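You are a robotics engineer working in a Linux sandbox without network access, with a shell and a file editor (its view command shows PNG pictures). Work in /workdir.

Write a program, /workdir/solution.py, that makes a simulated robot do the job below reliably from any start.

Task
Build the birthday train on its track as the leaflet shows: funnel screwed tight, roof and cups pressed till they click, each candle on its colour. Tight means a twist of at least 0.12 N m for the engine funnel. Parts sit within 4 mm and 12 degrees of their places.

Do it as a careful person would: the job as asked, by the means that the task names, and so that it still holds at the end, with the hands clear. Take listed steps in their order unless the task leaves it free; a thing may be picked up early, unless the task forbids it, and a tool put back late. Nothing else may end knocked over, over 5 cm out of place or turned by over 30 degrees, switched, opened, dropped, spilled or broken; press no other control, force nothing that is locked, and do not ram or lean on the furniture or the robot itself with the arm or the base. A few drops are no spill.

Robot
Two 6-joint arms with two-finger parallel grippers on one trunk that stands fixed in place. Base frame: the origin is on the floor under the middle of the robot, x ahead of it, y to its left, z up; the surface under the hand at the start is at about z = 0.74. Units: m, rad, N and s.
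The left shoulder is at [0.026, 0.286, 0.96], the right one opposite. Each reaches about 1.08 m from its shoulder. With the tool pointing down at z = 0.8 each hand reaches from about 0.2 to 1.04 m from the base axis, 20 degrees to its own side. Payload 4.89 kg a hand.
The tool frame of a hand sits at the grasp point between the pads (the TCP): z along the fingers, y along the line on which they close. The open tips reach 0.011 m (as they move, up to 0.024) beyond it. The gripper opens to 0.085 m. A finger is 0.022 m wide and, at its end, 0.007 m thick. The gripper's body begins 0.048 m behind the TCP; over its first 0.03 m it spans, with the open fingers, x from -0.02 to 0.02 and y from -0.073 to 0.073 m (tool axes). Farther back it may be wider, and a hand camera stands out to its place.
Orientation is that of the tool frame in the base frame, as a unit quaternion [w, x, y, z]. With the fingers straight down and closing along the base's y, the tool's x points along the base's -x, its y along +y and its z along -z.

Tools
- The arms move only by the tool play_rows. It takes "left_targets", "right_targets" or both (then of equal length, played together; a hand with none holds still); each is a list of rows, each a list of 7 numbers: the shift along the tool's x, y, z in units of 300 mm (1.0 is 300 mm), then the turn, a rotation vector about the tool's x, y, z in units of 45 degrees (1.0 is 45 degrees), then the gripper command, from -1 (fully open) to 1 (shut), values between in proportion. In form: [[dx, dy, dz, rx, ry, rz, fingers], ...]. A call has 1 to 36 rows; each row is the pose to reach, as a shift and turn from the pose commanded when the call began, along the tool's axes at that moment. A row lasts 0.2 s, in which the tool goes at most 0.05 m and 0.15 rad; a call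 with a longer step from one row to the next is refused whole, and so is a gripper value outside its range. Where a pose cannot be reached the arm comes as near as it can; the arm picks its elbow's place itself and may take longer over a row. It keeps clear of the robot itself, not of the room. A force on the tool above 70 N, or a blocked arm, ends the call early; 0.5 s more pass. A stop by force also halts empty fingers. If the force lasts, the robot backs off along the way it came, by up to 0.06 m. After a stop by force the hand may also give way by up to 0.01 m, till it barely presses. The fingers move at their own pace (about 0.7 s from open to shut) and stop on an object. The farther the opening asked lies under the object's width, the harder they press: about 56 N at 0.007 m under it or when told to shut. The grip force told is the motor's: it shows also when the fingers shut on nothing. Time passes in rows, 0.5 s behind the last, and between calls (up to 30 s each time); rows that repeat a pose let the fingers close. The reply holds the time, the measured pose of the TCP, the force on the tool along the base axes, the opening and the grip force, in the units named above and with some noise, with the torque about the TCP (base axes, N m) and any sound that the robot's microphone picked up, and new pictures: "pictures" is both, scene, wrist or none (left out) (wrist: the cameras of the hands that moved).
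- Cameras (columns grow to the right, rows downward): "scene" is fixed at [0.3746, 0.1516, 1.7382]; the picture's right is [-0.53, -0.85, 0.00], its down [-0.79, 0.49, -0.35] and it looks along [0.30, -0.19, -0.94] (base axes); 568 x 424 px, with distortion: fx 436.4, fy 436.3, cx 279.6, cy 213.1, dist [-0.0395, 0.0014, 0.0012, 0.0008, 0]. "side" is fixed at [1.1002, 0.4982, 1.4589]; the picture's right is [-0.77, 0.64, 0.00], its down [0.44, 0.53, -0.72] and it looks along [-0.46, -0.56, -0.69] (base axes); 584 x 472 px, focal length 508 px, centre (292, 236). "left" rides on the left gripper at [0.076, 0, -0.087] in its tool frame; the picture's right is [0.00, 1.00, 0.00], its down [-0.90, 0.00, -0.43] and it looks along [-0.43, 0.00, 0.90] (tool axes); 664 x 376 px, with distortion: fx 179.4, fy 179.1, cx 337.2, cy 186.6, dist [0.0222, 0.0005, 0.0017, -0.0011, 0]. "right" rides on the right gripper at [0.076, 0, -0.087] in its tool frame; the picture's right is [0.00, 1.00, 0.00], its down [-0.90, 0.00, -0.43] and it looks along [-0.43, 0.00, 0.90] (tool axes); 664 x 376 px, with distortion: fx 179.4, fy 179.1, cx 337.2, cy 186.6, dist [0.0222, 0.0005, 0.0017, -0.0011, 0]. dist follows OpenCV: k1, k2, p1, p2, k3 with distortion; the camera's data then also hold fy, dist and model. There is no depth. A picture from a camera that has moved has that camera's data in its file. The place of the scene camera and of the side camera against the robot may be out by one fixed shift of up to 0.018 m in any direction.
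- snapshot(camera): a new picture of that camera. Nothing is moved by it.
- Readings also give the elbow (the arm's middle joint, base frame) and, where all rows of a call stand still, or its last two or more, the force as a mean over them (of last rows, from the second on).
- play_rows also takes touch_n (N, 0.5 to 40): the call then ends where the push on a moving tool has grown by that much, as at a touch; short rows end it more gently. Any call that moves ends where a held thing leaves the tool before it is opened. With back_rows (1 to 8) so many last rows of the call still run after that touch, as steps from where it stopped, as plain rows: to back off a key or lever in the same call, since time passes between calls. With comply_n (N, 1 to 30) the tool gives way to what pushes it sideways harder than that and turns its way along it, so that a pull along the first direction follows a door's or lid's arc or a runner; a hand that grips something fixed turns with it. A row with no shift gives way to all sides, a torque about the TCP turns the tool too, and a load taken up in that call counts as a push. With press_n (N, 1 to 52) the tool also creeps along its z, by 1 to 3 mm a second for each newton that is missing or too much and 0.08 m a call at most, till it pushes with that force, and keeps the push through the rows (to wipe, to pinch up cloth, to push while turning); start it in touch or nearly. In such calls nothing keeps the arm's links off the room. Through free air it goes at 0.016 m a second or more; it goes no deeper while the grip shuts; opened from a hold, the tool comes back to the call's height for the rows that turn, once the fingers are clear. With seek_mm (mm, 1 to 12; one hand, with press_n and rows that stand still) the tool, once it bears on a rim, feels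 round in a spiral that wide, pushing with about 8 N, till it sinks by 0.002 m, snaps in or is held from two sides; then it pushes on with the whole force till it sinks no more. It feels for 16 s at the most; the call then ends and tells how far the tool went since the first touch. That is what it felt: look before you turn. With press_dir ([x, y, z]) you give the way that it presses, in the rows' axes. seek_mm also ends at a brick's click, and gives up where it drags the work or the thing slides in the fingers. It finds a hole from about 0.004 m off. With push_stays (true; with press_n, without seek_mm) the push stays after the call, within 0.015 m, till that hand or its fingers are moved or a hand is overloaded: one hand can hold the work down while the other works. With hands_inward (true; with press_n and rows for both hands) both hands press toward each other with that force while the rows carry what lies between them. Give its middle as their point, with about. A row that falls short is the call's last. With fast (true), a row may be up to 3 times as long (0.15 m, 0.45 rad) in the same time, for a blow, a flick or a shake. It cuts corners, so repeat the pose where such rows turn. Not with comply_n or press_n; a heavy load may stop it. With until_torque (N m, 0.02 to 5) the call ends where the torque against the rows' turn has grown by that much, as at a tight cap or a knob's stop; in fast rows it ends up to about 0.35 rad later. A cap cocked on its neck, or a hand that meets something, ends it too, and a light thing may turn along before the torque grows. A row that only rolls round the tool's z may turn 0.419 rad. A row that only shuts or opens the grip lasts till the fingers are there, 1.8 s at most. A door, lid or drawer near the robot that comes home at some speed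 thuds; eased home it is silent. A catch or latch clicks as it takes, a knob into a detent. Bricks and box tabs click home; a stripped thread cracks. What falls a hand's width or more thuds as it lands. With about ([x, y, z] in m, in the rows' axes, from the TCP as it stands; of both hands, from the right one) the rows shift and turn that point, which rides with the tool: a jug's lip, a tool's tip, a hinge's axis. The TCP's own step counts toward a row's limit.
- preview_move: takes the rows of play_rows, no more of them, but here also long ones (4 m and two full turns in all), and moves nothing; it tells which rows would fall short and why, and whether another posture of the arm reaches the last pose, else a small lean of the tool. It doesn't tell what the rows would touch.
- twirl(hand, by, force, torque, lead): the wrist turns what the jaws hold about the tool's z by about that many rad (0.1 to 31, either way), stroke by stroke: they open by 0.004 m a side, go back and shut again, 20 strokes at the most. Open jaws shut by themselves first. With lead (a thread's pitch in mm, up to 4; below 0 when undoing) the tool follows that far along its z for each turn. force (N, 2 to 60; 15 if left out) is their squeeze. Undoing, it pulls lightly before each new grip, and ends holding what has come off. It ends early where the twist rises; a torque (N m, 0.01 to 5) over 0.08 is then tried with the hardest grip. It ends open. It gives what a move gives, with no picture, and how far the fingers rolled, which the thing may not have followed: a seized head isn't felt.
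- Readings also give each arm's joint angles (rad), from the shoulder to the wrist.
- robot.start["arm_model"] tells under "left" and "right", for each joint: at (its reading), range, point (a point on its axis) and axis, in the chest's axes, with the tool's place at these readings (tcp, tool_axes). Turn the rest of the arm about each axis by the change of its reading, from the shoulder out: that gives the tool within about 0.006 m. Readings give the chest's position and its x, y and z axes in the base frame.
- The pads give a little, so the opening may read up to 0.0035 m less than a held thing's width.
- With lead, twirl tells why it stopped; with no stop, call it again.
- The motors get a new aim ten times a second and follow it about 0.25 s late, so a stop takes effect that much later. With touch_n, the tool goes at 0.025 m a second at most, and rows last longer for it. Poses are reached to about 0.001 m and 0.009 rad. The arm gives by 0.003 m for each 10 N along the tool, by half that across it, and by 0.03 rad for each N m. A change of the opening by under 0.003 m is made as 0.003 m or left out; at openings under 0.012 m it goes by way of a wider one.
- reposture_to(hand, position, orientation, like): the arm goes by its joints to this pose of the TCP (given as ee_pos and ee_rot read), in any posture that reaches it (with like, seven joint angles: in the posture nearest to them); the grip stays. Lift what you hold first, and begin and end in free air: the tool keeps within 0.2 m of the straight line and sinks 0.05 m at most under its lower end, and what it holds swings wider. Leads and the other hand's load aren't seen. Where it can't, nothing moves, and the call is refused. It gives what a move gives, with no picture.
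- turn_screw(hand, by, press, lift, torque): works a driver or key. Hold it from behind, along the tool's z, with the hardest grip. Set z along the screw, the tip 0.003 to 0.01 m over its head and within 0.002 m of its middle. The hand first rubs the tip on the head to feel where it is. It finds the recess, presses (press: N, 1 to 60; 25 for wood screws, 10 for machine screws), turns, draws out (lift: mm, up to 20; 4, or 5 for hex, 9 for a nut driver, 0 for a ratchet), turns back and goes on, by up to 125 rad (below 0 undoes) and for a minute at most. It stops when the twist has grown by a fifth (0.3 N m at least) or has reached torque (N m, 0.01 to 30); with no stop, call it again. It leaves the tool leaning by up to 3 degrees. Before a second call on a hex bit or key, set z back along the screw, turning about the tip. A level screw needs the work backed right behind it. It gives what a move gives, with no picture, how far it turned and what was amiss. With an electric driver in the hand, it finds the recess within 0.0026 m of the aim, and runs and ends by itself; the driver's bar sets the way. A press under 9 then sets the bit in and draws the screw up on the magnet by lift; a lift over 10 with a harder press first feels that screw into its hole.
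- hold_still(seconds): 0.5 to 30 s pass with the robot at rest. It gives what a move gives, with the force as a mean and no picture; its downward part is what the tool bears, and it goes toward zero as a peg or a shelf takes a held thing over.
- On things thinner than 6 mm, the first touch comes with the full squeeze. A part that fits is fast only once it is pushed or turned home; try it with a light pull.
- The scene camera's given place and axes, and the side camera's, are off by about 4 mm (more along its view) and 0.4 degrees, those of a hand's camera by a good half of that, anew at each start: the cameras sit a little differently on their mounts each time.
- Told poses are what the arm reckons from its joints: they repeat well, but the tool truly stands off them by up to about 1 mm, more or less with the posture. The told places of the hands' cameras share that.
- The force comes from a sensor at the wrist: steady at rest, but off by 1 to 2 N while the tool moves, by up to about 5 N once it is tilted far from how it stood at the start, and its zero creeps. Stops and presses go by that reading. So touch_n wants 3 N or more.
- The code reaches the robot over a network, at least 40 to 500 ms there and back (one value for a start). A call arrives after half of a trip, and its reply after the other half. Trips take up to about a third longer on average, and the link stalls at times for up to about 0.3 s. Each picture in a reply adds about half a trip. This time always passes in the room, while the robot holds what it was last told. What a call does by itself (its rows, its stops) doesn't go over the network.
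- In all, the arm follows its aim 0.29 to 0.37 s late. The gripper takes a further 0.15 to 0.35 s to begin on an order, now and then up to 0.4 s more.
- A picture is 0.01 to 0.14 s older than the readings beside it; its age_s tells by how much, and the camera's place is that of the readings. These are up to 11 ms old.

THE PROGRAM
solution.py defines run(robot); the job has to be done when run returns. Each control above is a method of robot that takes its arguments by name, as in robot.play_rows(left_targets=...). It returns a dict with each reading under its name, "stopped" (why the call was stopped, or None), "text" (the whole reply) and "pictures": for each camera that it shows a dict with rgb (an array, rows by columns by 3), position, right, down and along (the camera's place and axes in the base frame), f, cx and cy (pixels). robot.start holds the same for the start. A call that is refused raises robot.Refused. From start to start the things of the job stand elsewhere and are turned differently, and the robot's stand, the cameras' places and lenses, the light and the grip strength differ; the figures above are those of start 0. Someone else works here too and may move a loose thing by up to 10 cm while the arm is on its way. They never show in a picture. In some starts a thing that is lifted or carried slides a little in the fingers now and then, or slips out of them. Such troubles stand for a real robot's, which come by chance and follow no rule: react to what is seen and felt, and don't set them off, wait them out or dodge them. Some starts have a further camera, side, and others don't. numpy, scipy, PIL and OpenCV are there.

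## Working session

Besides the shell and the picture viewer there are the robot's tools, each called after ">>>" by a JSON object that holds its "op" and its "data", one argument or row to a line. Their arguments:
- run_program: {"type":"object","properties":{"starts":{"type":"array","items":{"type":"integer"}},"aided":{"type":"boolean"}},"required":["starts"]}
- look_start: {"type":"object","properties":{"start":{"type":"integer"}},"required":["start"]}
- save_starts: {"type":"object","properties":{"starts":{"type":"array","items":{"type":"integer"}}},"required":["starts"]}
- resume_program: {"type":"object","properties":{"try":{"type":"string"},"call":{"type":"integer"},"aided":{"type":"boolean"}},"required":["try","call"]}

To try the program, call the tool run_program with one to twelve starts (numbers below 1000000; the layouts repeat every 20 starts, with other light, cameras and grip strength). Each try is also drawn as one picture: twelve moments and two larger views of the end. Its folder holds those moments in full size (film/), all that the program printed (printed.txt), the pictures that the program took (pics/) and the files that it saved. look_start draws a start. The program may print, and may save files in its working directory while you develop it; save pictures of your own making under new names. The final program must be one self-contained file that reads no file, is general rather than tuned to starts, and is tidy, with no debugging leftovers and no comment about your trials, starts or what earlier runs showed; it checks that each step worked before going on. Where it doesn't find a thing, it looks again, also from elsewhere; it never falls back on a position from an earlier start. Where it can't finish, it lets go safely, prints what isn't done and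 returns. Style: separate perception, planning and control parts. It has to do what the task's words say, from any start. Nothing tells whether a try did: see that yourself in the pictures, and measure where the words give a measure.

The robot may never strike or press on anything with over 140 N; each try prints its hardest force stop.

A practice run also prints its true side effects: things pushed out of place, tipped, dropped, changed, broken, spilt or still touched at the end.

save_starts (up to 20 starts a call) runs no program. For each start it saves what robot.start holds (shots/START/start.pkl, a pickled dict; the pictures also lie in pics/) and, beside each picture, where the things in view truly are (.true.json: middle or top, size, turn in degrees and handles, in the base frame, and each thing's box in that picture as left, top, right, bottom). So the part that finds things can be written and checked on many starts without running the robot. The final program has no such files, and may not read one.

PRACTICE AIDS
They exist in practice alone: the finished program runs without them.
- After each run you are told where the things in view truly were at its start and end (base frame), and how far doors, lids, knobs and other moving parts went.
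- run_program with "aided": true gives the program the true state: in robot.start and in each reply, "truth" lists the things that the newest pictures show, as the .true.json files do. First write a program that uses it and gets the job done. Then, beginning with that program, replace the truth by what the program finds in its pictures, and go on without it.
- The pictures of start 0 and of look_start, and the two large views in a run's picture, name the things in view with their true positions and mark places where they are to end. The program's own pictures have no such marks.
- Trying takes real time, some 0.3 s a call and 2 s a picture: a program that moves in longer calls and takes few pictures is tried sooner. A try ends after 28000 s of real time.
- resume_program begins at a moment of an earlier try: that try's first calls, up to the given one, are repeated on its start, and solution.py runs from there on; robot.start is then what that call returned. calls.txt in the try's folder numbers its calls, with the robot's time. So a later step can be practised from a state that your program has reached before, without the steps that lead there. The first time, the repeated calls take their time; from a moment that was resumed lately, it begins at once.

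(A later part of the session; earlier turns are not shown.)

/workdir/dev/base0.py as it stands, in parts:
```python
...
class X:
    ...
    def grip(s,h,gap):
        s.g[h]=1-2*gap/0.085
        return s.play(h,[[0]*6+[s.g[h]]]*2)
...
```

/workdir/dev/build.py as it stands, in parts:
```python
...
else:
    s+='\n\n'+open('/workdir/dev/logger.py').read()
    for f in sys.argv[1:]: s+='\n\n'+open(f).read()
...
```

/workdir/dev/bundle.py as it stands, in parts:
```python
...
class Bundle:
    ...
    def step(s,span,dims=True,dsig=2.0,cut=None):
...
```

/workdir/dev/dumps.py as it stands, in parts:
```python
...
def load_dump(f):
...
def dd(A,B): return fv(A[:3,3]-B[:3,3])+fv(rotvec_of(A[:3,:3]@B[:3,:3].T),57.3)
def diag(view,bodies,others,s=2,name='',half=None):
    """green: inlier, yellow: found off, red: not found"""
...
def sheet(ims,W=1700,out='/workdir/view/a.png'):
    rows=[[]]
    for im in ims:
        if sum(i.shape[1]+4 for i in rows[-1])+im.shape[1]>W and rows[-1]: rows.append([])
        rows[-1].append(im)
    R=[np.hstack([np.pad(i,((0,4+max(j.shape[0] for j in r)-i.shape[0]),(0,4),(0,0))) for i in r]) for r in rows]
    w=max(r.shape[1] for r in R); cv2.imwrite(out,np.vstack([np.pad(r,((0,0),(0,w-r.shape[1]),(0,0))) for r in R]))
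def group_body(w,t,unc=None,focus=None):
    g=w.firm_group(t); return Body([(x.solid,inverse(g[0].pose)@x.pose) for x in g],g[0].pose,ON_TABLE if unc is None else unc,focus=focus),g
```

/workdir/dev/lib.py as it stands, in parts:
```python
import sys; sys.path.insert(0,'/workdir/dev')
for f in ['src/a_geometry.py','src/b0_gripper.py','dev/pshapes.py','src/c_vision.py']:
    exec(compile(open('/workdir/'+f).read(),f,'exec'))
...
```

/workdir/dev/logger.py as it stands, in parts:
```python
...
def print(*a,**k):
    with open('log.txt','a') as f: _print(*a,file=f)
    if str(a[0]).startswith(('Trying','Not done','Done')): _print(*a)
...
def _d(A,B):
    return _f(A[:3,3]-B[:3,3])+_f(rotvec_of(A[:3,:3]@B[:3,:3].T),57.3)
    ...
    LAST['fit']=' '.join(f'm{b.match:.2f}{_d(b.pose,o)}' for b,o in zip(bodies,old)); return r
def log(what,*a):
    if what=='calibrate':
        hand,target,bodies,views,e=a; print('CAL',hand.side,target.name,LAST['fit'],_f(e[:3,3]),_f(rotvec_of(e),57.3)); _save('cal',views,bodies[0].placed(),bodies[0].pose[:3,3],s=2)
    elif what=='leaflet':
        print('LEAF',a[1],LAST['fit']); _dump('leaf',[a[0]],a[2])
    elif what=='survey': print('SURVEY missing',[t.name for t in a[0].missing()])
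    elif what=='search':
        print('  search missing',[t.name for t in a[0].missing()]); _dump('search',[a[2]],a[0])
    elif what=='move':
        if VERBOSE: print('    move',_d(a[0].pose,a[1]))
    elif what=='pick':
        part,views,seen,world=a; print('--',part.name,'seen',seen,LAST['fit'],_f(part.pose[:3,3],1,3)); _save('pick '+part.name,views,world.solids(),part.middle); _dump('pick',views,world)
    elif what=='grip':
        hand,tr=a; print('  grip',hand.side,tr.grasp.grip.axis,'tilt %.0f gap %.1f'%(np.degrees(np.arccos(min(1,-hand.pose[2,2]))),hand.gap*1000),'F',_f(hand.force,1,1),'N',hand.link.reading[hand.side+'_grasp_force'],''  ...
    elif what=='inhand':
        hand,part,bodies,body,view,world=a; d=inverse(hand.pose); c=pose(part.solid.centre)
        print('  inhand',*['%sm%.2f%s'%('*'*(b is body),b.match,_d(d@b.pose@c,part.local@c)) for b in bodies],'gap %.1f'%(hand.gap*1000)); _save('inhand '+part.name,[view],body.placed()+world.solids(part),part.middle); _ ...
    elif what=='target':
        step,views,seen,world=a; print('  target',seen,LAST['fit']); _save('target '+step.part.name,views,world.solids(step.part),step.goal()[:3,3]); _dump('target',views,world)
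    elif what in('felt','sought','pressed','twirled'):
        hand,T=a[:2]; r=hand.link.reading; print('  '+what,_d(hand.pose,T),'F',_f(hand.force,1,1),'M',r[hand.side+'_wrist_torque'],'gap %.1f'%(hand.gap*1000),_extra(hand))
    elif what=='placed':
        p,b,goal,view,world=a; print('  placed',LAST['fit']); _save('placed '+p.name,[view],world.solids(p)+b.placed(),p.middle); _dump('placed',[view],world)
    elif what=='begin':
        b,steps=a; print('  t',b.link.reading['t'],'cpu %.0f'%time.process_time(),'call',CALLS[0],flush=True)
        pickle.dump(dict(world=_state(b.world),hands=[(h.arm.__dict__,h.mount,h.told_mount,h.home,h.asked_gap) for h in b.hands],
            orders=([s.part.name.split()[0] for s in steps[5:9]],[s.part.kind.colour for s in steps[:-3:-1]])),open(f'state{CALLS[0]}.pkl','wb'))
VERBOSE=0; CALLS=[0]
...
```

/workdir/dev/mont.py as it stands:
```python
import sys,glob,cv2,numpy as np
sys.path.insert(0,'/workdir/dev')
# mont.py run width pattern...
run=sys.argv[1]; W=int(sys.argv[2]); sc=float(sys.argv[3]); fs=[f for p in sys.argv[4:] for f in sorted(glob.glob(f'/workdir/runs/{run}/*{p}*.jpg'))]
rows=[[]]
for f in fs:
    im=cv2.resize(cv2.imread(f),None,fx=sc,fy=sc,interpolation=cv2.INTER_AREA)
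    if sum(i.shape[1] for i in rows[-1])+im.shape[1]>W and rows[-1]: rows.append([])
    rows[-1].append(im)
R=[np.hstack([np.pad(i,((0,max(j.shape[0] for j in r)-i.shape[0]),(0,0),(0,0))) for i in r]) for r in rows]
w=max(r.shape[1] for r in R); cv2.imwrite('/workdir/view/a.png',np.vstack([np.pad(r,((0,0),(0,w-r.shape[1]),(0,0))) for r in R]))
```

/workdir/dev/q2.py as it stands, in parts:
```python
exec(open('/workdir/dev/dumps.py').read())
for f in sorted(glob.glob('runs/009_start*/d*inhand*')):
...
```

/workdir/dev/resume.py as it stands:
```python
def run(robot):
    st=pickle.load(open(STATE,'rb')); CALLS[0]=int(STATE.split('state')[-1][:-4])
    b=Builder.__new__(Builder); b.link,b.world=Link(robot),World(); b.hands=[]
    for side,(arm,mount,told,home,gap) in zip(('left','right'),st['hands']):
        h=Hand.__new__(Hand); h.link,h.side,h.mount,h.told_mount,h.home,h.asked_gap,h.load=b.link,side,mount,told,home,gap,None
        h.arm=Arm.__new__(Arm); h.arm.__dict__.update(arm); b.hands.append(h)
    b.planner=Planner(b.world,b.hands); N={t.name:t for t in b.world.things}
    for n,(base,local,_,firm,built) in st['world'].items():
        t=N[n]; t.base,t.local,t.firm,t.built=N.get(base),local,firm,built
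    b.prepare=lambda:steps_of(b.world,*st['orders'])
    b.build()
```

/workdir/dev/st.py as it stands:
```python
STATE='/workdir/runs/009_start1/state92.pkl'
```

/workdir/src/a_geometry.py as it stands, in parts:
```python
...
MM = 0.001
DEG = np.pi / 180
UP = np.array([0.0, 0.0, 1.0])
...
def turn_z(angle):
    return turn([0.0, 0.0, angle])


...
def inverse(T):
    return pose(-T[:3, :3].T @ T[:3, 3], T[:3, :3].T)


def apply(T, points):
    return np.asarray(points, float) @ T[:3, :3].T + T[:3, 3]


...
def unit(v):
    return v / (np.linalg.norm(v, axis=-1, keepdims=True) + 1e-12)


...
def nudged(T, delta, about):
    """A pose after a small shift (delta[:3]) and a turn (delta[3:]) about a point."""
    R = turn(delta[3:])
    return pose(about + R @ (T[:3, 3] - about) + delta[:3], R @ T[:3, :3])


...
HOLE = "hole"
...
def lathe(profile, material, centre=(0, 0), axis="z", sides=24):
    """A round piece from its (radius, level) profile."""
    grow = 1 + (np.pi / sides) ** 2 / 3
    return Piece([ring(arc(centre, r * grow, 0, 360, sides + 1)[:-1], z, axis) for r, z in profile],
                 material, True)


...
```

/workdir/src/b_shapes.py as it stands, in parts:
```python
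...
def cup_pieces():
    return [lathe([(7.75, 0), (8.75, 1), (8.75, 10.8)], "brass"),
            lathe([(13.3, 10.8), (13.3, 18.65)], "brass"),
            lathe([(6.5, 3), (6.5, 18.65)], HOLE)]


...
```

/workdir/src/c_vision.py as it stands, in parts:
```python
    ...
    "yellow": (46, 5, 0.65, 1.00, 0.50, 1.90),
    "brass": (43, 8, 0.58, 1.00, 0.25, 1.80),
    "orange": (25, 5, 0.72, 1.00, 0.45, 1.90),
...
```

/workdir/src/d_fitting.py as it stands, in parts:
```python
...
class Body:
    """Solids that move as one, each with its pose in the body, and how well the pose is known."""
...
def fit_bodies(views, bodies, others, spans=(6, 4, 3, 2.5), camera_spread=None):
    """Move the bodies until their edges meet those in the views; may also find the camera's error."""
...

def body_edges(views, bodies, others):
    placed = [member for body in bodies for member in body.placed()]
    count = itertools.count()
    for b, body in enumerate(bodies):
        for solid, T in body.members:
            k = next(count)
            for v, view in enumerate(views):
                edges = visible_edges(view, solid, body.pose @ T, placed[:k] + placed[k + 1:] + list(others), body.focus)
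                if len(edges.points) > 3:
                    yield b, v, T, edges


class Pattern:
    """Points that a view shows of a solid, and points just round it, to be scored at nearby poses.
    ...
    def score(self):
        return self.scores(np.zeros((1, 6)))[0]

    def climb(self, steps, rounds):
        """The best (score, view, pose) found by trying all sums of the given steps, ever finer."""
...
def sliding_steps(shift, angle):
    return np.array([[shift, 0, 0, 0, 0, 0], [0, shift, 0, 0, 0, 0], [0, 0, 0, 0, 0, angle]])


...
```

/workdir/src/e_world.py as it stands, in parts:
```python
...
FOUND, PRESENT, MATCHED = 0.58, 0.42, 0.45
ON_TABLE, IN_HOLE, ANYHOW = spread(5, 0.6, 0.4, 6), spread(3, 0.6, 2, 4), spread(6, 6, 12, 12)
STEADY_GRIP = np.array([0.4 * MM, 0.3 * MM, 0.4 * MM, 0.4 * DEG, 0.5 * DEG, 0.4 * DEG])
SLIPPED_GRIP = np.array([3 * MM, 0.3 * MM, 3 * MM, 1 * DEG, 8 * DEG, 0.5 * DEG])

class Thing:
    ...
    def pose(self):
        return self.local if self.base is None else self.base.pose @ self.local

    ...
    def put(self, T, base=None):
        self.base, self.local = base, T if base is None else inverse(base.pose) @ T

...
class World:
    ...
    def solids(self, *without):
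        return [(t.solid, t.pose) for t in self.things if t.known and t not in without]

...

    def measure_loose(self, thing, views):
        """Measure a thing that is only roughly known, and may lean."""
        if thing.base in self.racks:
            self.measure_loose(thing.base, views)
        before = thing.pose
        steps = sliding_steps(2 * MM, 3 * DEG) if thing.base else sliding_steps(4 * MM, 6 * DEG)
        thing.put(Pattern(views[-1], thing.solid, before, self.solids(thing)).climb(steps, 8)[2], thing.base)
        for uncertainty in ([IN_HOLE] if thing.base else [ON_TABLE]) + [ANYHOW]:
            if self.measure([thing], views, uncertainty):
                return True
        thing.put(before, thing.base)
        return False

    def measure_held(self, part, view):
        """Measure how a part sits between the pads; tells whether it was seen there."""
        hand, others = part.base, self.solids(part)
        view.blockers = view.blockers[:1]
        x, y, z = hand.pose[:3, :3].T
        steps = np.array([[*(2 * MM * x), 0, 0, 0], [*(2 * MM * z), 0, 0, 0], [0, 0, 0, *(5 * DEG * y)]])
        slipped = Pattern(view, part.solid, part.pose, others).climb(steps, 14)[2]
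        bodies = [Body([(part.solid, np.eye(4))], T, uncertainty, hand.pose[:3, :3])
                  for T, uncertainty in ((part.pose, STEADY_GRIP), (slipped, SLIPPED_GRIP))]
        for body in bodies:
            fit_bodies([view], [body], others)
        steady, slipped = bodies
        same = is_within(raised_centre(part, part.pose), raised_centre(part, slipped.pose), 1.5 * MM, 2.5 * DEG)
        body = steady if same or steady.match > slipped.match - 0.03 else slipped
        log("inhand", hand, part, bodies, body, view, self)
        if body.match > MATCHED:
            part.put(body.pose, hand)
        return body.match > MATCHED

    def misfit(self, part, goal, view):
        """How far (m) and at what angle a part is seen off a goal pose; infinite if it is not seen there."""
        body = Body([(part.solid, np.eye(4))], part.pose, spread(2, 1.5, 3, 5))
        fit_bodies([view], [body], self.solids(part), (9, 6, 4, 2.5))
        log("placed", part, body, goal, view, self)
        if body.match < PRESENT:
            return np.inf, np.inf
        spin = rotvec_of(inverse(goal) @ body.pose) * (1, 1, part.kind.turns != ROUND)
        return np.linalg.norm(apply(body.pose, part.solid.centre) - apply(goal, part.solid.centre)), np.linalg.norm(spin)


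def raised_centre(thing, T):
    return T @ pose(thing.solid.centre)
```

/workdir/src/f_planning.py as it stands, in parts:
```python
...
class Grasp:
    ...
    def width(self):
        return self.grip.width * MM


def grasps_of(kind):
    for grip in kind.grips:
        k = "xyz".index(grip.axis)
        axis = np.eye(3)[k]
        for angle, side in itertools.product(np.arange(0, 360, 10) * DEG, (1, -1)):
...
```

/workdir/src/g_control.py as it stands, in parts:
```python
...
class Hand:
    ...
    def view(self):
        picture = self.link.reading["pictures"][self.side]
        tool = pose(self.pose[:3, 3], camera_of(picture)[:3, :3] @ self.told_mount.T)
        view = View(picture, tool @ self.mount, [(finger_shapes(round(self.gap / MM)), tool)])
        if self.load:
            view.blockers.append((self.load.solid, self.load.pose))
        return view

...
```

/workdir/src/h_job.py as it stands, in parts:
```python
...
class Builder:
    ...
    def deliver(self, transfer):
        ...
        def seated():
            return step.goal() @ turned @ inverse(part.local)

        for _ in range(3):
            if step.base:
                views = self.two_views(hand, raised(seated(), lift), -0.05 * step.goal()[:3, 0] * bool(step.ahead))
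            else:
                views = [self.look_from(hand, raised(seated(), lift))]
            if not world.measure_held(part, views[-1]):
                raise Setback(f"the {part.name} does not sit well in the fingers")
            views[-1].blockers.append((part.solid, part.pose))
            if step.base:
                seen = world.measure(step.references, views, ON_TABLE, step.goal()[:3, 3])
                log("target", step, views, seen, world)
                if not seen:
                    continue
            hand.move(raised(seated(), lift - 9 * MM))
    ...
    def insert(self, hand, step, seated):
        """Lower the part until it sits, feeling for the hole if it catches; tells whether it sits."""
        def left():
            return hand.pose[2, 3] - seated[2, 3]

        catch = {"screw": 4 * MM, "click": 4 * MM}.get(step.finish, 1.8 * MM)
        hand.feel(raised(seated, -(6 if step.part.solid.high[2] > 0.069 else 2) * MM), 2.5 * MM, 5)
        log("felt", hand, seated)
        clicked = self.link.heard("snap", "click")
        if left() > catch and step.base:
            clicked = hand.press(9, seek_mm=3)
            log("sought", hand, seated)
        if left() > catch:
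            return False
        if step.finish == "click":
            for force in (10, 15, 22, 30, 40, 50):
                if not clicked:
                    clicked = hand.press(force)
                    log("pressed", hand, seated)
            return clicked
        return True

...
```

>>> {"op": "resume_program", "data": {
  "try": "009_start1",
  "call": 92
}}

```text
start 1: the program crashed; ended at 456 s after 41 calls; force stops 0; side effects: train teal wagon is still touched; picture: runs/010_start1/film.png
truly, at the start (base frame, m): train track middle [0.747, -0.058, 0.759], turned -92.0 degrees; engine chassis middle [0.582, 0.35, 0.774], turned 98.0 degrees; engine boiler middle [0.81, 0.443, 0.758], turned -57.0 degrees; engine cab middle [0.647, 0.138, 0.76], turned -67.0 degrees; train wagon middle [0.582, -0.055, 0.754], turned 66.0 degrees; birthday candle middle [0.611, -0.379, 0.78], turned -86.0 degrees; train wagon middle [0.439, 0.125, 0.754], turned -47.0 degrees; birthday candle middle [0.527, -0.385, 0.78], turned -86.0 degrees; train wagon middle [0.638, -0.181, 0.754], turned -95.0 degrees; birthday candle middle [0.653, -0.376, 0.78], turned -86.0 degrees; train wagon middle [0.619, 0.065, 0.754], turned 1.0 degrees; birthday candle middle [0.569, -0.382, 0.78], turned -86.0 degrees; sun figure middle [0.786, 0.343, 0.791], turned -92.0 degrees; number figure middle [0.784, 0.278, 0.791], turned -92.0 degrees; engine funnel middle [0.408, -0.046, 0.754], turned 77.0 degrees; cab roof middle [0.409, 0.283, 0.747], turned 176.0 degrees
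truly, at the end (base frame, m): train track middle [0.747, -0.058, 0.759], turned -92.0 degrees; engine chassis middle [0.735, 0.106, 0.785], turned -91.0 degrees; engine boiler middle [0.736, 0.125, 0.791], turned -91.0 degrees; engine cab middle [0.735, 0.074, 0.793], turned -92.0 degrees; train wagon middle [0.733, 0.006, 0.767], turned -91.0 degrees; birthday candle middle [0.611, -0.379, 0.78], turned -86.0 degrees; train wagon middle [0.73, -0.075, 0.787], turned 89.0 degrees; birthday candle middle [0.527, -0.385, 0.78], turned -86.0 degrees; train wagon middle [0.638, -0.181, 0.754], turned -95.0 degrees; birthday candle middle [0.653, -0.376, 0.78], turned -86.0 degrees; train wagon middle [0.619, 0.065, 0.754], turned 1.0 degrees; birthday candle middle [0.569, -0.382, 0.78], turned -86.0 degrees; sun figure middle [0.786, 0.343, 0.791], turned -92.0 degrees; number figure middle [0.784, 0.278, 0.791], turned -92.0 degrees; engine funnel middle [0.736, 0.128, 0.817], turned 83.0 degrees; cab roof middle [0.735, 0.074, 0.821], turned 179.0 degrees
Trying again: the teal wagon does not go in
Traceback (most recent call last):
  File "solution.py", line 1864, in run
    b.build()
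    ~~~~~~~^^
  File "solution.py", line 1762, in build
    self.carry_out(step)
    ~~~~~~~~~~~~~~^^^^^^
  File "solution.py", line 1755, in carry_out
    self.recover(part, setback)
    ~~~~~~~~~~~~^^^^^^^^^^^^^^^
  File "solution.py", line 1741, in recover
    raise setback
  File "solution.py", line 1749, in carry_out
    self.deliver(transfer)
    ~~~~~~~~~~~~^^^^^^^^^^
  File "solution.py", line 1694, in deliver
    raise Setback(f"the {part.name} does not go in")
<run_path>.Setback: the teal wagon does not go in
```

```bash
cd /workdir && cut -c1-230 runs/010_start1/log.txt; python dev/mont.py 010_start1 1700 1 pick_teal 'ov00[6-8]'
```

```text
  t 325.1 cpu 1 call 92
  t 325.1 cpu 1 call 92
  t 325.1 cpu 1 call 92
  t 325.1 cpu 1 call 92
  t 325.1 cpu 1 call 92
  t 325.1 cpu 1 call 92
-- pink wagon seen True m0.80(0.44 0.37 0.30)(-0.11 -0.09 0.02) (0.582 -0.055 0.740)
  grip right y tilt 0 gap 46.7 F (-0.5 0.1 0.3) N 48.2 
  inhand *m0.71(0.32 0.26 -0.06)(-0.02 -0.32 0.01) m0.68(0.66 0.27 -0.47)(-0.08 -0.35 0.03) gap 46.7
  target True m0.74(-1.46 -0.46 -0.19)(-0.01 0.01 0.32) m0.56(-0.63 -0.55 -0.23)(0.02 -0.27 0.32)
  felt (-0.37 0.36 0.22)(-0.01 0.04 0.12) F (-0.3 0.2 1.2) M [-0.03, -0.07, -0.02] gap 46.7 stopped in row 8 (right hand): touch
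  placed m0.75(-0.40 0.64 1.21)(-0.12 0.04 -0.03)
  t 361.1 cpu 4 call 106
-- teal wagon seen True m0.65(-0.71 0.26 0.70)(-0.00 0.03 1.00) (0.440 0.125 0.740)
  grip left y tilt 0 gap 46.7 F (0.5 0.0 0.6) N 44.9 
  inhand *m0.59(0.09 -0.09 0.24)(0.00 0.03 -0.05) m0.58(0.01 -0.09 0.37)(-0.00 0.01 -0.08) gap 46.7
  target True m0.91(1.39 -1.08 0.45)(0.10 -0.09 -0.39) m0.78(0.07 0.19 0.24)(-0.04 -0.02 -0.27)
  felt (0.28 -0.20 14.44)(0.01 -0.21 0.07) F (0.6 0.0 0.6) M [0.07, 0.06, 0.02] gap 46.7 stopped in row 4 (left hand): touch
  sought (0.38 -1.40 4.04)(8.52 -0.08 0.58) F (0.2 -0.7 2.1) M [0.07, -0.01, 0.03] gap 46.7 the left tool went since the first touch: [0.0001, -0.001, -0.0099] | stopped in row 5 (left hand): it sank and bears again, or is held fr
  inhand m0.46(0.22 0.05 0.12)(-0.03 -0.15 0.03) *m0.63(0.22 -0.01 -0.84)(0.13 -6.47 -0.05) gap 46.7
  target True m0.94(-0.35 -0.10 0.44)(0.18 -0.13 0.12) m0.69(0.24 0.84 0.01)(-0.02 -0.02 -1.37)
  felt (-0.01 -0.18 15.65)(-0.03 0.20 0.02) F (-0.1 0.4 0.9) M [0.03, 0.0, 0.03] gap 46.7 stopped in row 3 (left hand): touch
  sought (-1.11 0.02 6.55)(2.32 0.23 2.62) F (-3.2 -1.1 8.1) M [0.29, 0.05, 0.14] gap 46.7 the left tool went since the first touch: [-0.0009, 0.0, -0.0088]
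  inhand m0.46(-0.10 0.02 0.09)(-0.05 -0.03 -0.03) *m0.66(0.32 -0.02 -0.98)(0.43 -9.41 -0.04) gap 46.7
  target True m0.94(-0.07 -0.13 -0.25)(-0.03 -0.04 -0.01) m0.64(-1.71 1.26 -0.04)(0.01 0.02 2.68)
  felt (0.57 0.55 15.45)(0.12 -0.13 0.06) F (0.3 0.7 0.0) M [-0.05, 0.06, 0.0] gap 46.7 stopped in row 4 (left hand): touch
  sought (0.47 0.95 7.05)(2.56 -0.44 0.43) F (3.2 -1.0 6.6) M [0.12, 0.05, -0.09] gap 46.7 the left tool went since the first touch: [-0.0001, 0.0006, -0.0084]
Trying again: the teal wagon does not go in
```

View /workdir/view/a.png

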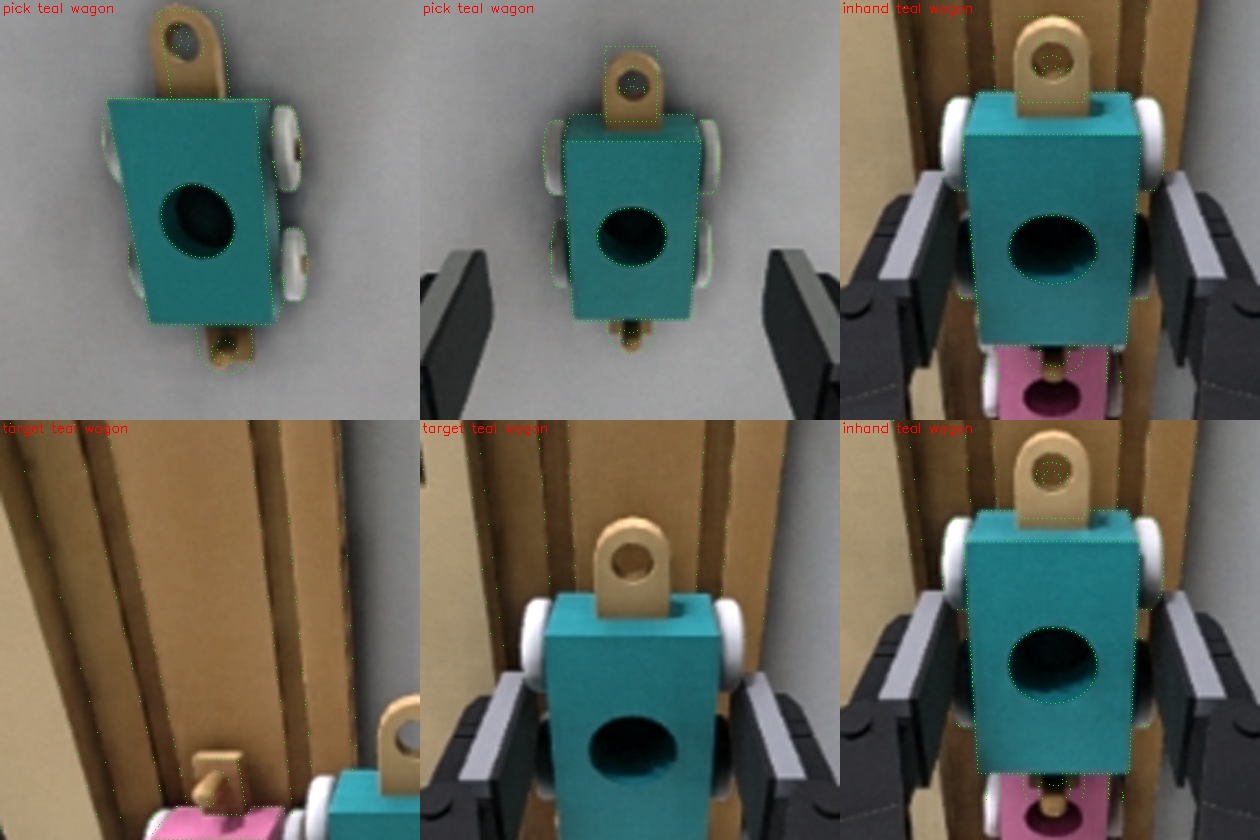

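```bash
cd /workdir && cat > dev/q3.py <<'E'
exec(open('/workdir/dev/dumps.py').read())
import re
for f in sorted(glob.glob('runs/009_start*/d*pick*')+glob.glob('runs/01*/d*pick*')):
    w,N,views,held=load_dump(f)
    nm=glob.glob(f.rsplit('/',1)[0]+'/ov'+f.rsplit('/',1)[1][1:4]+'*')[0].split('pick_')[1][:-4].replace('_',' '); t=N[nm]
    if t.kind.turns!=1: continue
    out=[]
    for T in (t.pose,nudged(t.pose,np.array([0,0,0,0,0,np.pi]),t.middle)):
        T=Pattern(views[-1],t.solid,T,w.solids(t)).climb(sliding_steps(4*MM,6*DEG),8)[2]
        b=Body([(t.solid,np.eye(4))],T,ON_TABLE); fit_bodies(views,[b],w.solids(t))
        out.append('m%.2f p%s'%(b.match,['%.2f'%Pattern(v,t.solid,b.pose,w.solids(t),40).score() for v in views]))
    print(f[5:25],nm,out)
E
export OMP_NUM_THREADS=1; python dev/q3.py
```

```text
009_start1/d003_pick chassis ["m0.83 p['0.79', '0.78']", "m0.52 p['0.53', '0.65']"]
009_start1/d011_pick boiler ["m0.77 p['0.79', '0.77']", "m0.55 p['0.56', '0.54']"]
009_start1/d023_pick pink wagon ["m0.80 p['0.76', '0.68']", "m0.65 p['0.68', '0.73']"]
009_start2/d003_pick chassis ["m0.86 p['0.81', '0.79']", "m0.50 p['0.53', '0.64']"]
009_start2/d011_pick boiler ["m0.77 p['0.80', '0.80']", "m0.51 p['0.59', '0.52']"]
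009_start2/d023_pick pink wagon ["m0.90 p['0.79', '0.80']", "m0.71 p['0.70', '0.61']"]
010_start1/d001_pick pink wagon ["m0.82 p['0.77', '0.73']", "m0.64 p['0.67', '0.74']"]
010_start1/d005_pick teal wagon ["m0.65 p['0.75', '0.78']", "m0.83 p['0.86', '0.84']"]
```

```bash
cd /workdir && cat > dev/ed.py <<'E'
def sub(f,a,b,n=1):
    f='/workdir/src/'+f if '/' not in f else f
    s=open(f).read(); assert s.count(a)>=1,(f,a); open(f,'w').write(s.replace(a,b) if n==0 else s.replace(a,b,n))
def between(f,a,b,new):
    f='/workdir/src/'+f if '/' not in f else f
    s=open(f).read(); i=s.index(a); j=s.index(b,i) if b else len(s); open(f,'w').write(s[:i]+new+s[j:])
E
python - <<'E'
exec(open('/workdir/dev/ed.py').read())
between('e_world.py','    def measure_loose','    def measure_held','''    def measure_loose(self, thing, views):
        """Measure a thing that is only roughly known; it may lean, or face the other way."""
        if thing.base in self.racks:
            self.measure_loose(thing.base, views)
        others = self.solids(thing)
        steps = sliding_steps(2 * MM, 3 * DEG) if thing.base else sliding_steps(4 * MM, 6 * DEG)
        guesses = [thing.pose] + [thing.pose @ pose(rotation=turn_z(np.pi))] * (thing.kind.turns == 1)
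        guesses = [Pattern(views[-1], thing.solid, T, others).climb(steps, 8)[2] for T in guesses]
        for uncertainty in (IN_HOLE if thing.base else ON_TABLE, ANYHOW):
            body = best_fit(views, [Body([(thing.solid, np.eye(4))], T, uncertainty) for T in guesses], others)
            if body.match > MATCHED:
                thing.put(body.pose, thing.base)
                return True
        return False

''')
sub('d_fitting.py','def body_edges(','''def best_fit(views, guesses, others):
    """Fit several guesses at one body, each by itself; returns the one that matches best."""
    for body in guesses:
        fit_bodies(views, [body], others)
    return max(guesses, key=lambda body: body.match)


def body_edges(''')
sub('h_job.py','if left() > catch and step.base:','if left() > catch and step.base and not step.part.kind.coupling:')
sub('/workdir/dev/logger.py',"def log(what,*a):","""_bf=best_fit
def best_fit(views,gs,*a,**k):
    old=[b.pose for b in gs]; r=_bf(views,gs,*a,**k)
    LAST['fit']=' '.join(f'*m{b.match:.2f}{_d(b.pose,o)}' if b is r else f'm{b.match:.2f}' for b,o in zip(gs,old)); return r
def log(what,*a):""")
sub('/workdir/dev/logger.py',"        b,steps=a; print(","        b,steps=a\n        if LAST.get('call')==CALLS[0]: return\n        LAST['call']=CALLS[0]; print(")
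E
echo "STATE='/workdir/runs/010_start1/state106.pkl'" > dev/st.py; python dev/build.py dev/st.py dev/resume.py; head -3 runs/010_start1/calls.txt | cut -c1-150; tail -2 runs/010_start1/calls.txt | cut -c1-150; ls runs/010_start1/*.pkl | grep state
```

```text
1879 lines
1 1.7 s play_rows
2 3.4 s play_rows
3 5.8 s play_rows
132 454.1 s play_rows
133 455.4 s play_rows
runs/010_start1/state106.pkl
runs/010_start1/state92.pkl
```

>>> {"op": "resume_program", "data": {
  "try": "010_start1",
  "call": 106
}}

```text
start 1: the program crashed; ended at 546 s after 67 calls; force stops 0; side effects: train cup3 is still touched; picture: runs/011_start1/film.png
truly, at the start (base frame, m): train track middle [0.747, -0.058, 0.759], turned -92.0 degrees; engine chassis middle [0.582, 0.35, 0.774], turned 98.0 degrees; engine boiler middle [0.81, 0.443, 0.758], turned -57.0 degrees; engine cab middle [0.647, 0.138, 0.76], turned -67.0 degrees; train wagon middle [0.582, -0.055, 0.754], turned 66.0 degrees; birthday candle middle [0.611, -0.379, 0.78], turned -86.0 degrees; train wagon middle [0.439, 0.125, 0.754], turned -47.0 degrees; birthday candle middle [0.527, -0.385, 0.78], turned -86.0 degrees; train wagon middle [0.638, -0.181, 0.754], turned -95.0 degrees; birthday candle middle [0.653, -0.376, 0.78], turned -86.0 degrees; train wagon middle [0.619, 0.065, 0.754], turned 1.0 degrees; birthday candle middle [0.569, -0.382, 0.78], turned -86.0 degrees; sun figure middle [0.786, 0.343, 0.791], turned -92.0 degrees; number figure middle [0.784, 0.278, 0.791], turned -92.0 degrees; engine funnel middle [0.408, -0.046, 0.754], turned 77.0 degrees; cab roof middle [0.409, 0.283, 0.747], turned 176.0 degrees
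truly, at the end (base frame, m): train track middle [0.747, -0.058, 0.759], turned -92.0 degrees; engine chassis middle [0.735, 0.106, 0.785], turned -92.0 degrees; engine boiler middle [0.735, 0.125, 0.791], turned -92.0 degrees; engine cab middle [0.734, 0.074, 0.793], turned -92.0 degrees; train wagon middle [0.733, 0.004, 0.765], turned -90.0 degrees; birthday candle middle [0.611, -0.379, 0.78], turned -86.0 degrees; train wagon middle [0.731, -0.075, 0.765], turned -92.0 degrees; birthday candle middle [0.527, -0.385, 0.78], turned -86.0 degrees; train wagon middle [0.729, -0.156, 0.765], turned -92.0 degrees; birthday candle middle [0.653, -0.376, 0.78], turned -86.0 degrees; train wagon middle [0.727, -0.237, 0.765], turned -91.0 degrees; birthday candle middle [0.569, -0.382, 0.78], turned -86.0 degrees; sun figure middle [0.786, 0.343, 0.791], turned -92.0 degrees; number figure middle [0.784, 0.278, 0.791], turned -92.0 degrees; engine funnel middle [0.736, 0.128, 0.817], turned 83.0 degrees; cab roof middle [0.734, 0.074, 0.821], turned 178.0 degrees
Trying again: the cup 1 does not go in
Traceback (most recent call last):
  File "solution.py", line 1879, in run
    b.build()
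    ~~~~~~~^^
  File "solution.py", line 1771, in build
    self.carry_out(step)
    ~~~~~~~~~~~~~~^^^^^^
  File "solution.py", line 1764, in carry_out
    self.recover(part, setback)
    ~~~~~~~~~~~~^^^^^^^^^^^^^^^
  File "solution.py", line 1750, in recover
    raise setback
  File "solution.py", line 1758, in carry_out
    self.deliver(transfer)
    ~~~~~~~~~~~~^^^^^^^^^^
  File "solution.py", line 1703, in deliver
    raise Setback(f"the {part.name} does not go in")
<run_path>.Setback: the cup 1 does not go in
```

```bash
cd /workdir && cut -c1-250 runs/011_start1/log.txt | head -48; python dev/mont.py 011_start1 1700 1 cup
```

```text
  t 361.1 cpu 1 call 106
-- teal wagon seen True m0.65 *m0.86(0.34 0.16 0.37)(0.16 0.07 -0.04) (0.440 0.126 0.740)
  grip left y tilt 0 gap 46.7 F (0.4 0.2 0.8) N 44.4 
  inhand *m0.81(-0.18 0.14 -0.19)(-0.00 0.04 0.13) m0.80(-0.21 0.13 -0.19)(0.04 0.03 0.15) gap 46.7
  target True m0.87(1.13 0.01 0.65)(0.12 -0.09 -0.25) m0.90(0.26 -0.02 0.54)(-0.06 -0.11 -0.12)
  felt (-0.02 0.32 0.14)(-0.11 -0.31 -0.03) F (0.4 0.3 0.9) M [0.01, 0.05, 0.03] gap 46.7 stopped in row 8 (left hand): touch
  placed m0.71(-0.22 1.19 0.63)(0.34 0.01 -0.27)
  t 393.3 cpu 3 call 120
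-- yellow wagon seen True *m0.77(0.70 1.42 -0.51)(-0.09 -0.11 1.12) m0.61 (0.638 -0.180 0.739)
  grip right y tilt 0 gap 47.2 F (-0.3 0.1 0.6) N 48.1 
  inhand *m0.69(0.60 0.20 -0.05)(0.06 -0.17 0.05) m0.67(1.24 0.18 -0.84)(0.08 0.16 0.05) gap 47.2
  target True m0.85(-1.33 -0.96 0.38)(0.10 0.16 0.05) m0.66(-1.79 -0.17 0.28)(-0.04 -0.05 1.02)
  felt (-0.55 0.16 -0.48)(0.01 -0.10 0.13) F (-1.4 -0.7 3.4) M [0.07, -0.18, 0.0] gap 47.2 
  placed m0.82(-0.02 -0.62 1.17)(-0.29 -0.58 -0.48)
  t 424.3 cpu 5 call 134
-- purple wagon seen True *m0.74(0.10 -0.25 0.29)(-0.21 -0.01 0.29) m0.59 (0.619 0.066 0.740)
  grip right y tilt 0 gap 47.2 F (-0.6 -0.3 0.5) N 44.1 
  inhand *m0.71(0.33 0.19 0.21)(-0.02 0.26 0.04) m0.74(0.54 0.21 0.05)(-0.11 0.71 0.03) gap 47.2
  target True m0.82(-2.17 -0.70 -0.24)(-0.03 -0.04 0.32) m0.88(-0.49 -0.29 0.29)(-0.03 -0.04 -0.41)
  felt (0.41 0.26 0.26)(0.08 0.37 -0.02) F (-0.7 -0.2 3.2) M [0.03, -0.11, -0.01] gap 47.2 
  placed m0.67(0.81 0.69 0.87)(0.25 -0.82 0.60)
  t 454.4 cpu 7 call 147
-- cup 1 seen True *m0.89(0.03 0.34 0.27)(-0.04 0.00 -1.11) (0.649 -0.309 0.740)
  grip right y tilt 0 gap 26.9 F (-0.6 -0.1 0.3) N 43.7 
  inhand m0.42(-0.05 0.10 -0.06)(-0.00 -0.04 -0.00) *m0.53(4.81 0.23 -6.48)(0.47 -0.47 0.01) gap 26.4
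  target True m0.57(1.65 1.82 -0.10)(-0.04 -0.04 -0.46)
  felt (-0.01 -0.33 17.20)(-0.26 -0.27 -0.03) F (-0.2 0.1 1.3) M [0.0, -0.11, -0.01] gap 26.4 stopped in row 3 (right hand): touch
  sought (-1.41 2.27 16.00)(-0.46 -0.36 1.10) F (-1.1 -3.4 9.0) M [-0.03, -0.11, -0.03] gap 25.9 the right tool went since the first touch: [-0.0016, 0.0023, -0.0012]
  inhand *m0.51(-0.32 0.25 -0.26)(0.04 0.05 -0.00) m0.49(-8.46 0.11 8.59)(0.09 -9.52 0.01) gap 25.9
  target True m0.53(-1.86 0.05 -0.20)(-0.05 -0.05 0.96)
  felt (0.01 0.24 16.35)(0.10 -0.19 0.09) F (-0.5 0.0 0.8) M [0.01, -0.11, 0.0] gap 25.9 stopped in row 3 (right hand): touch
  sought (-3.29 0.14 6.75)(-0.41 -0.16 0.14) F (-0.6 -0.5 1.5) M [0.01, -0.12, -0.01] gap 25.9 the right tool went since the first touch: [-0.0034, -0.0003, -0.0098] | stopped in row 5 (right hand): it sank and bears again, or is held from two sides;
  inhand *m0.58(-0.15 0.14 -0.12)(0.01 0.03 -0.00) m0.45(-6.04 0.02 6.25)(0.00 -7.41 0.00) gap 25.9
  target True m0.51(1.40 1.62 0.24)(-0.10 -0.00 1.17)
  felt (-0.01 -0.13 16.44)(0.14 -0.07 -0.05) F (-0.8 -0.3 1.4) M [0.04, -0.12, -0.01] gap 25.9 stopped in row 3 (right hand): touch
  sought (3.09 1.27 16.14)(0.09 0.03 -0.57) F (-2.0 2.5 7.4) M [0.02, -0.11, -0.01] gap 25.9 the right tool went since the first touch: [0.003, 0.0012, -0.0002]
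Trying again: the cup 1 does not go in
```

View /workdir/view/a.png

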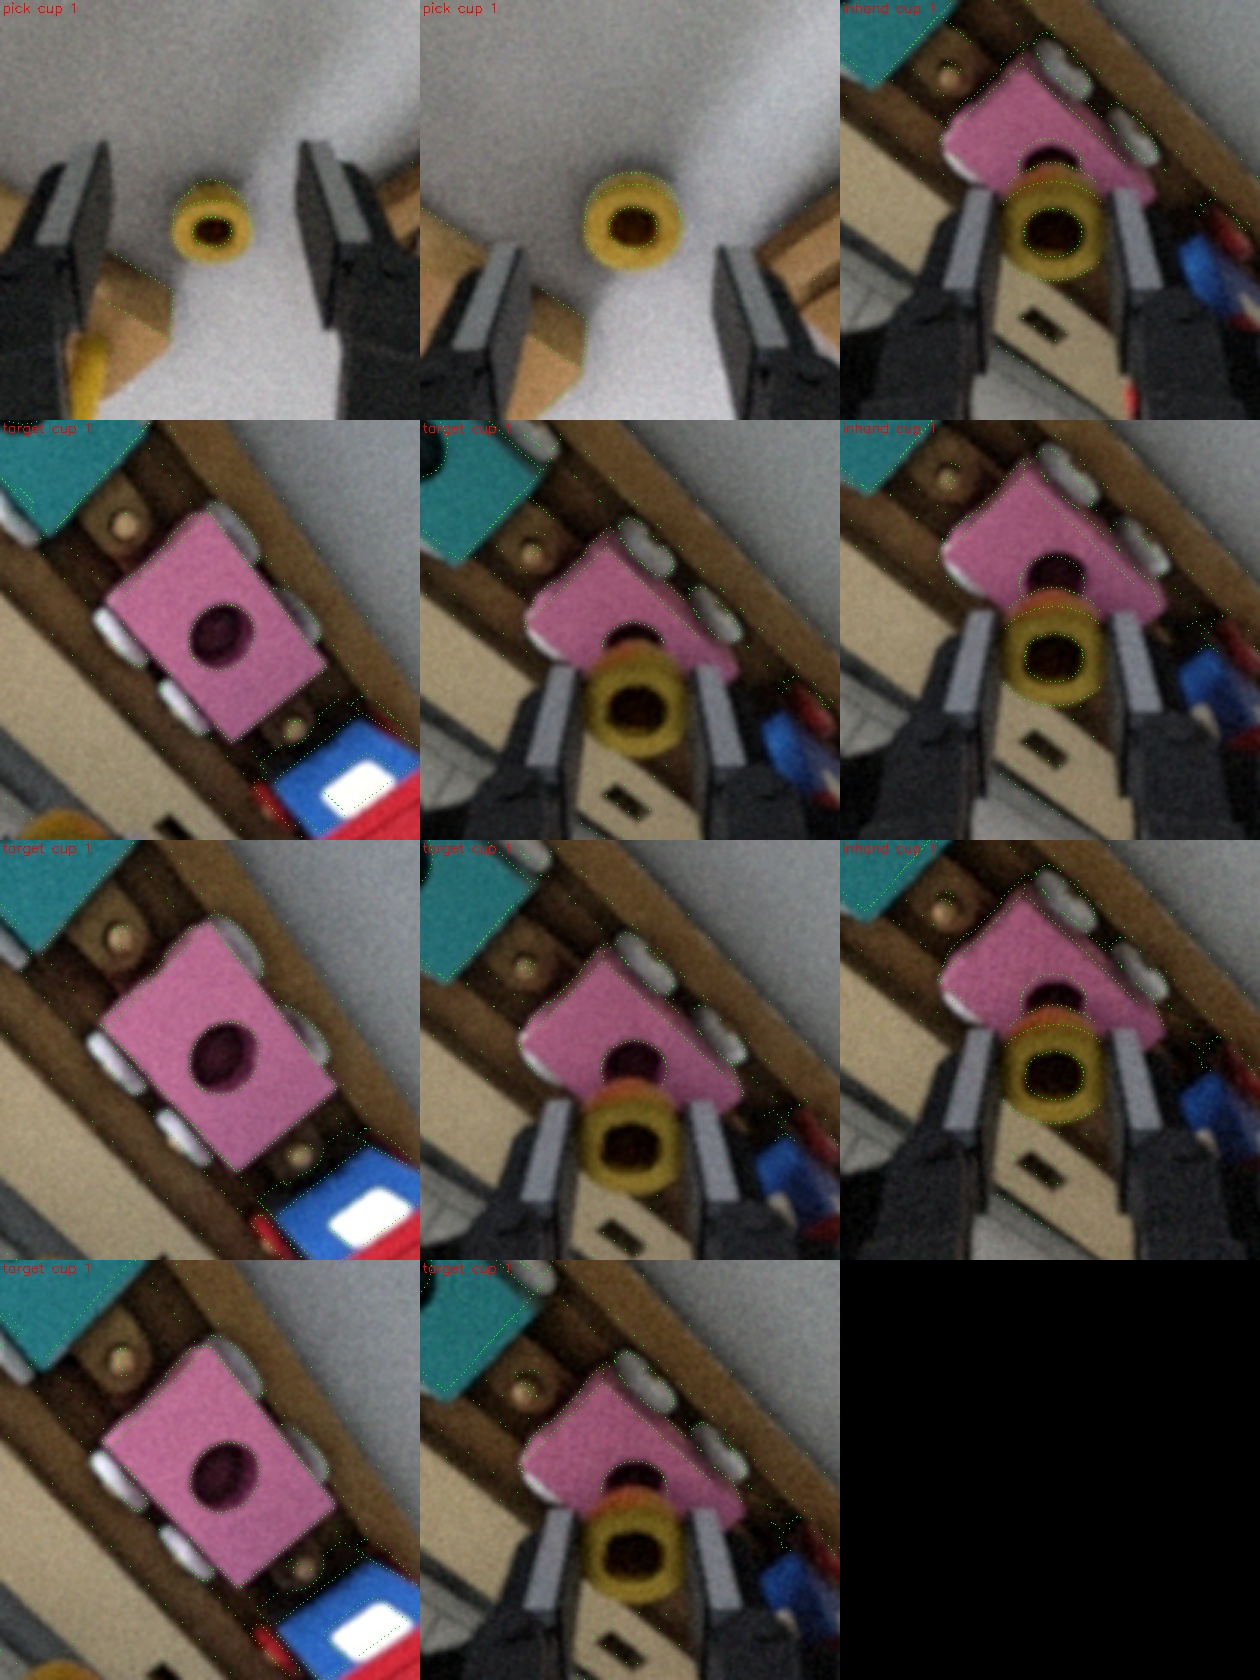

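```bash
cd /workdir && cat > dev/q4.py <<'E'
exec(open('/workdir/dev/dumps.py').read())
ims=[]
fs=sorted(glob.glob('runs/011_start1/d*'))
for f in [f for f in fs if 'pick' in f][-1:]:
    w,N,views,held=load_dump(f); t=w.cups[0]; b,g=group_body(w,t); fit_bodies(views,[b],w.solids(t)); ims+=[diag(v,[b],w.solids(t),8) for v in views]
for f in [f for f in fs if 'inhand' in f][-3:-2]:
    w,N,views,held=load_dump(f); t=held; v=views[0]; v.blockers=v.blockers[:1]
    b=Body([(t.solid,np.eye(4))],t.pose,STEADY_GRIP,v.tool[:3,:3]); fit_bodies(views,[b],w.solids(t)); print(b.match,dd(b.pose,t.pose)); ims+=[diag(v,[b],w.solids(t),8) for v in views]
    print(inverse(v.tool)@t.pose)
sheet(ims)
E
export OMP_NUM_THREADS=1; python dev/q4.py
```

```text
0.375 (-0.02 0.15 0.10)(0.02 -0.02 0.00)
[[ 1.      0.0068 -0.0015  0.0002]
 [ 0.0068 -1.      0.0022 -0.0001]
 [-0.0015 -0.0022 -1.      0.037 ]
 [ 0.      0.      0.      1.    ]]
```

View /workdir/view/a.png

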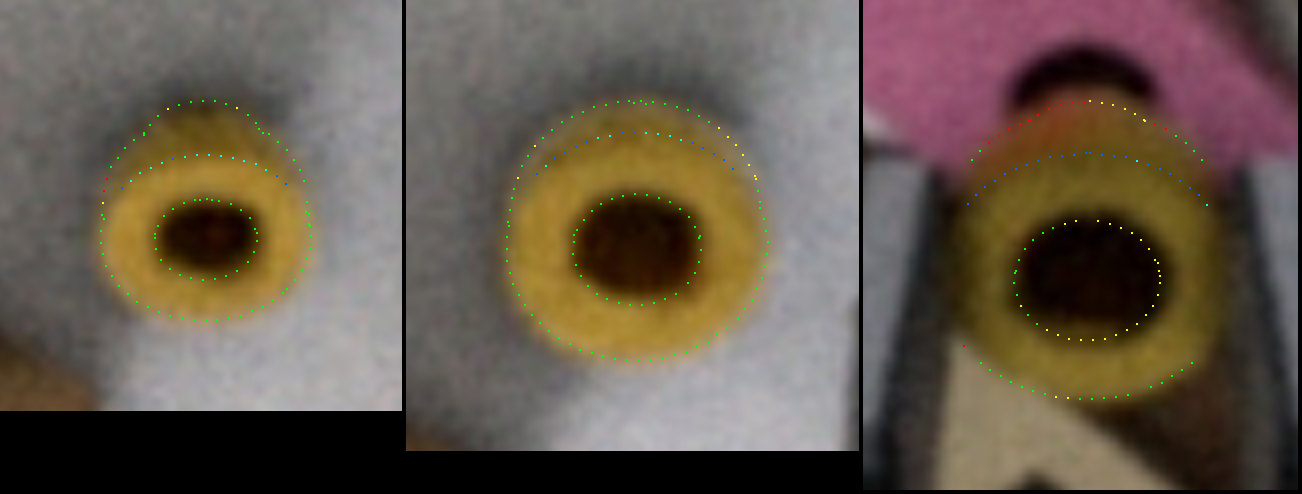

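```bash
cd /workdir && grep sought runs/011_start1/log.txt | sed -n 2p | cut -c100-; python - <<'E'
exec(open('/workdir/dev/ed.py').read())
between('e_world.py','    def measure_held','    def misfit','''    def measure_held(self, part, view, pivot):
        """Measure how a part sits between the pads; it may have slid down, or swung about their `pivot`."""
        hand, others = part.base, self.solids(part)
        view.blockers = view.blockers[:1]
        y = hand.pose[:3, 1]
        z = unit(UP - y * y[2])
        axes, arm = np.column_stack([np.cross(y, z), y, z]), part.middle - pivot
        steps = np.array([[*(2 * MM * z), 0, 0, 0], [*np.cross(4 * DEG * y, arm), *(4 * DEG * y)]])
        guess = Pattern(view, part.solid, part.pose, others).climb(steps, 12)[2]
        steady = Body([(part.solid, np.eye(4))], part.pose, STEADY_GRIP, axes, pivot)
        slipped = Body(steady.members, guess, SLIPPED_GRIP, axes, pivot)
        body = best_fit([view], [steady, slipped], others)
        if steady.match > body.match - 0.1:
            body = steady
        log("inhand", hand, part, [steady, slipped], body, view, self)
        if body.match > PRESENT:
            part.put(body.pose, hand)
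        return body.match > PRESENT

''')
between('e_world.py','def raised_centre',None,'')
s=open('src/e_world.py').read().rstrip()+'\n'; open('src/e_world.py','w').write(s)
sub('e_world.py','SLIPPED_GRIP = np.array([3 * MM,','SLIPPED_GRIP = np.array([0.4 * MM,')
sub('h_job.py','world.measure_held(part, views[-1])','world.measure_held(part, views[-1], apply(hand.pose, transfer.grasp.pivot))')
sub('f_planning.py','''        return self.grip.width * MM
''','''        return self.grip.width * MM

    @property
    def pivot(self):
        """The middle of the pads' contact, in the tool frame."""
        return apply(inverse(self.tool), np.array(self.grip.point) * MM)
''')
sub('b_shapes.py','(13.3, 10.8), (13.3, 18.65)','(13.5, 10.8), (13.5, 18.65)')
sub('b_shapes.py','lathe([(6.5, 3), (6.5, 18.65)], HOLE)','lathe([(6.7, 3), (6.7, 18.65)], HOLE)')
sub('c_vision.py','"brass": (43, 8, 0.58,','"brass": (41, 11, 0.55,')
E
echo "STATE='/workdir/runs/011_start1/state147.pkl'" > dev/st.py; python dev/build.py dev/st.py dev/resume.py
```

```text
right tool went since the first touch: [-0.0034, -0.0003, -0.0098] | stopped in row 5 (right hand): it sank and bears again, or is held from two sides; the commanded pose is now the measured one
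1880 lines
```

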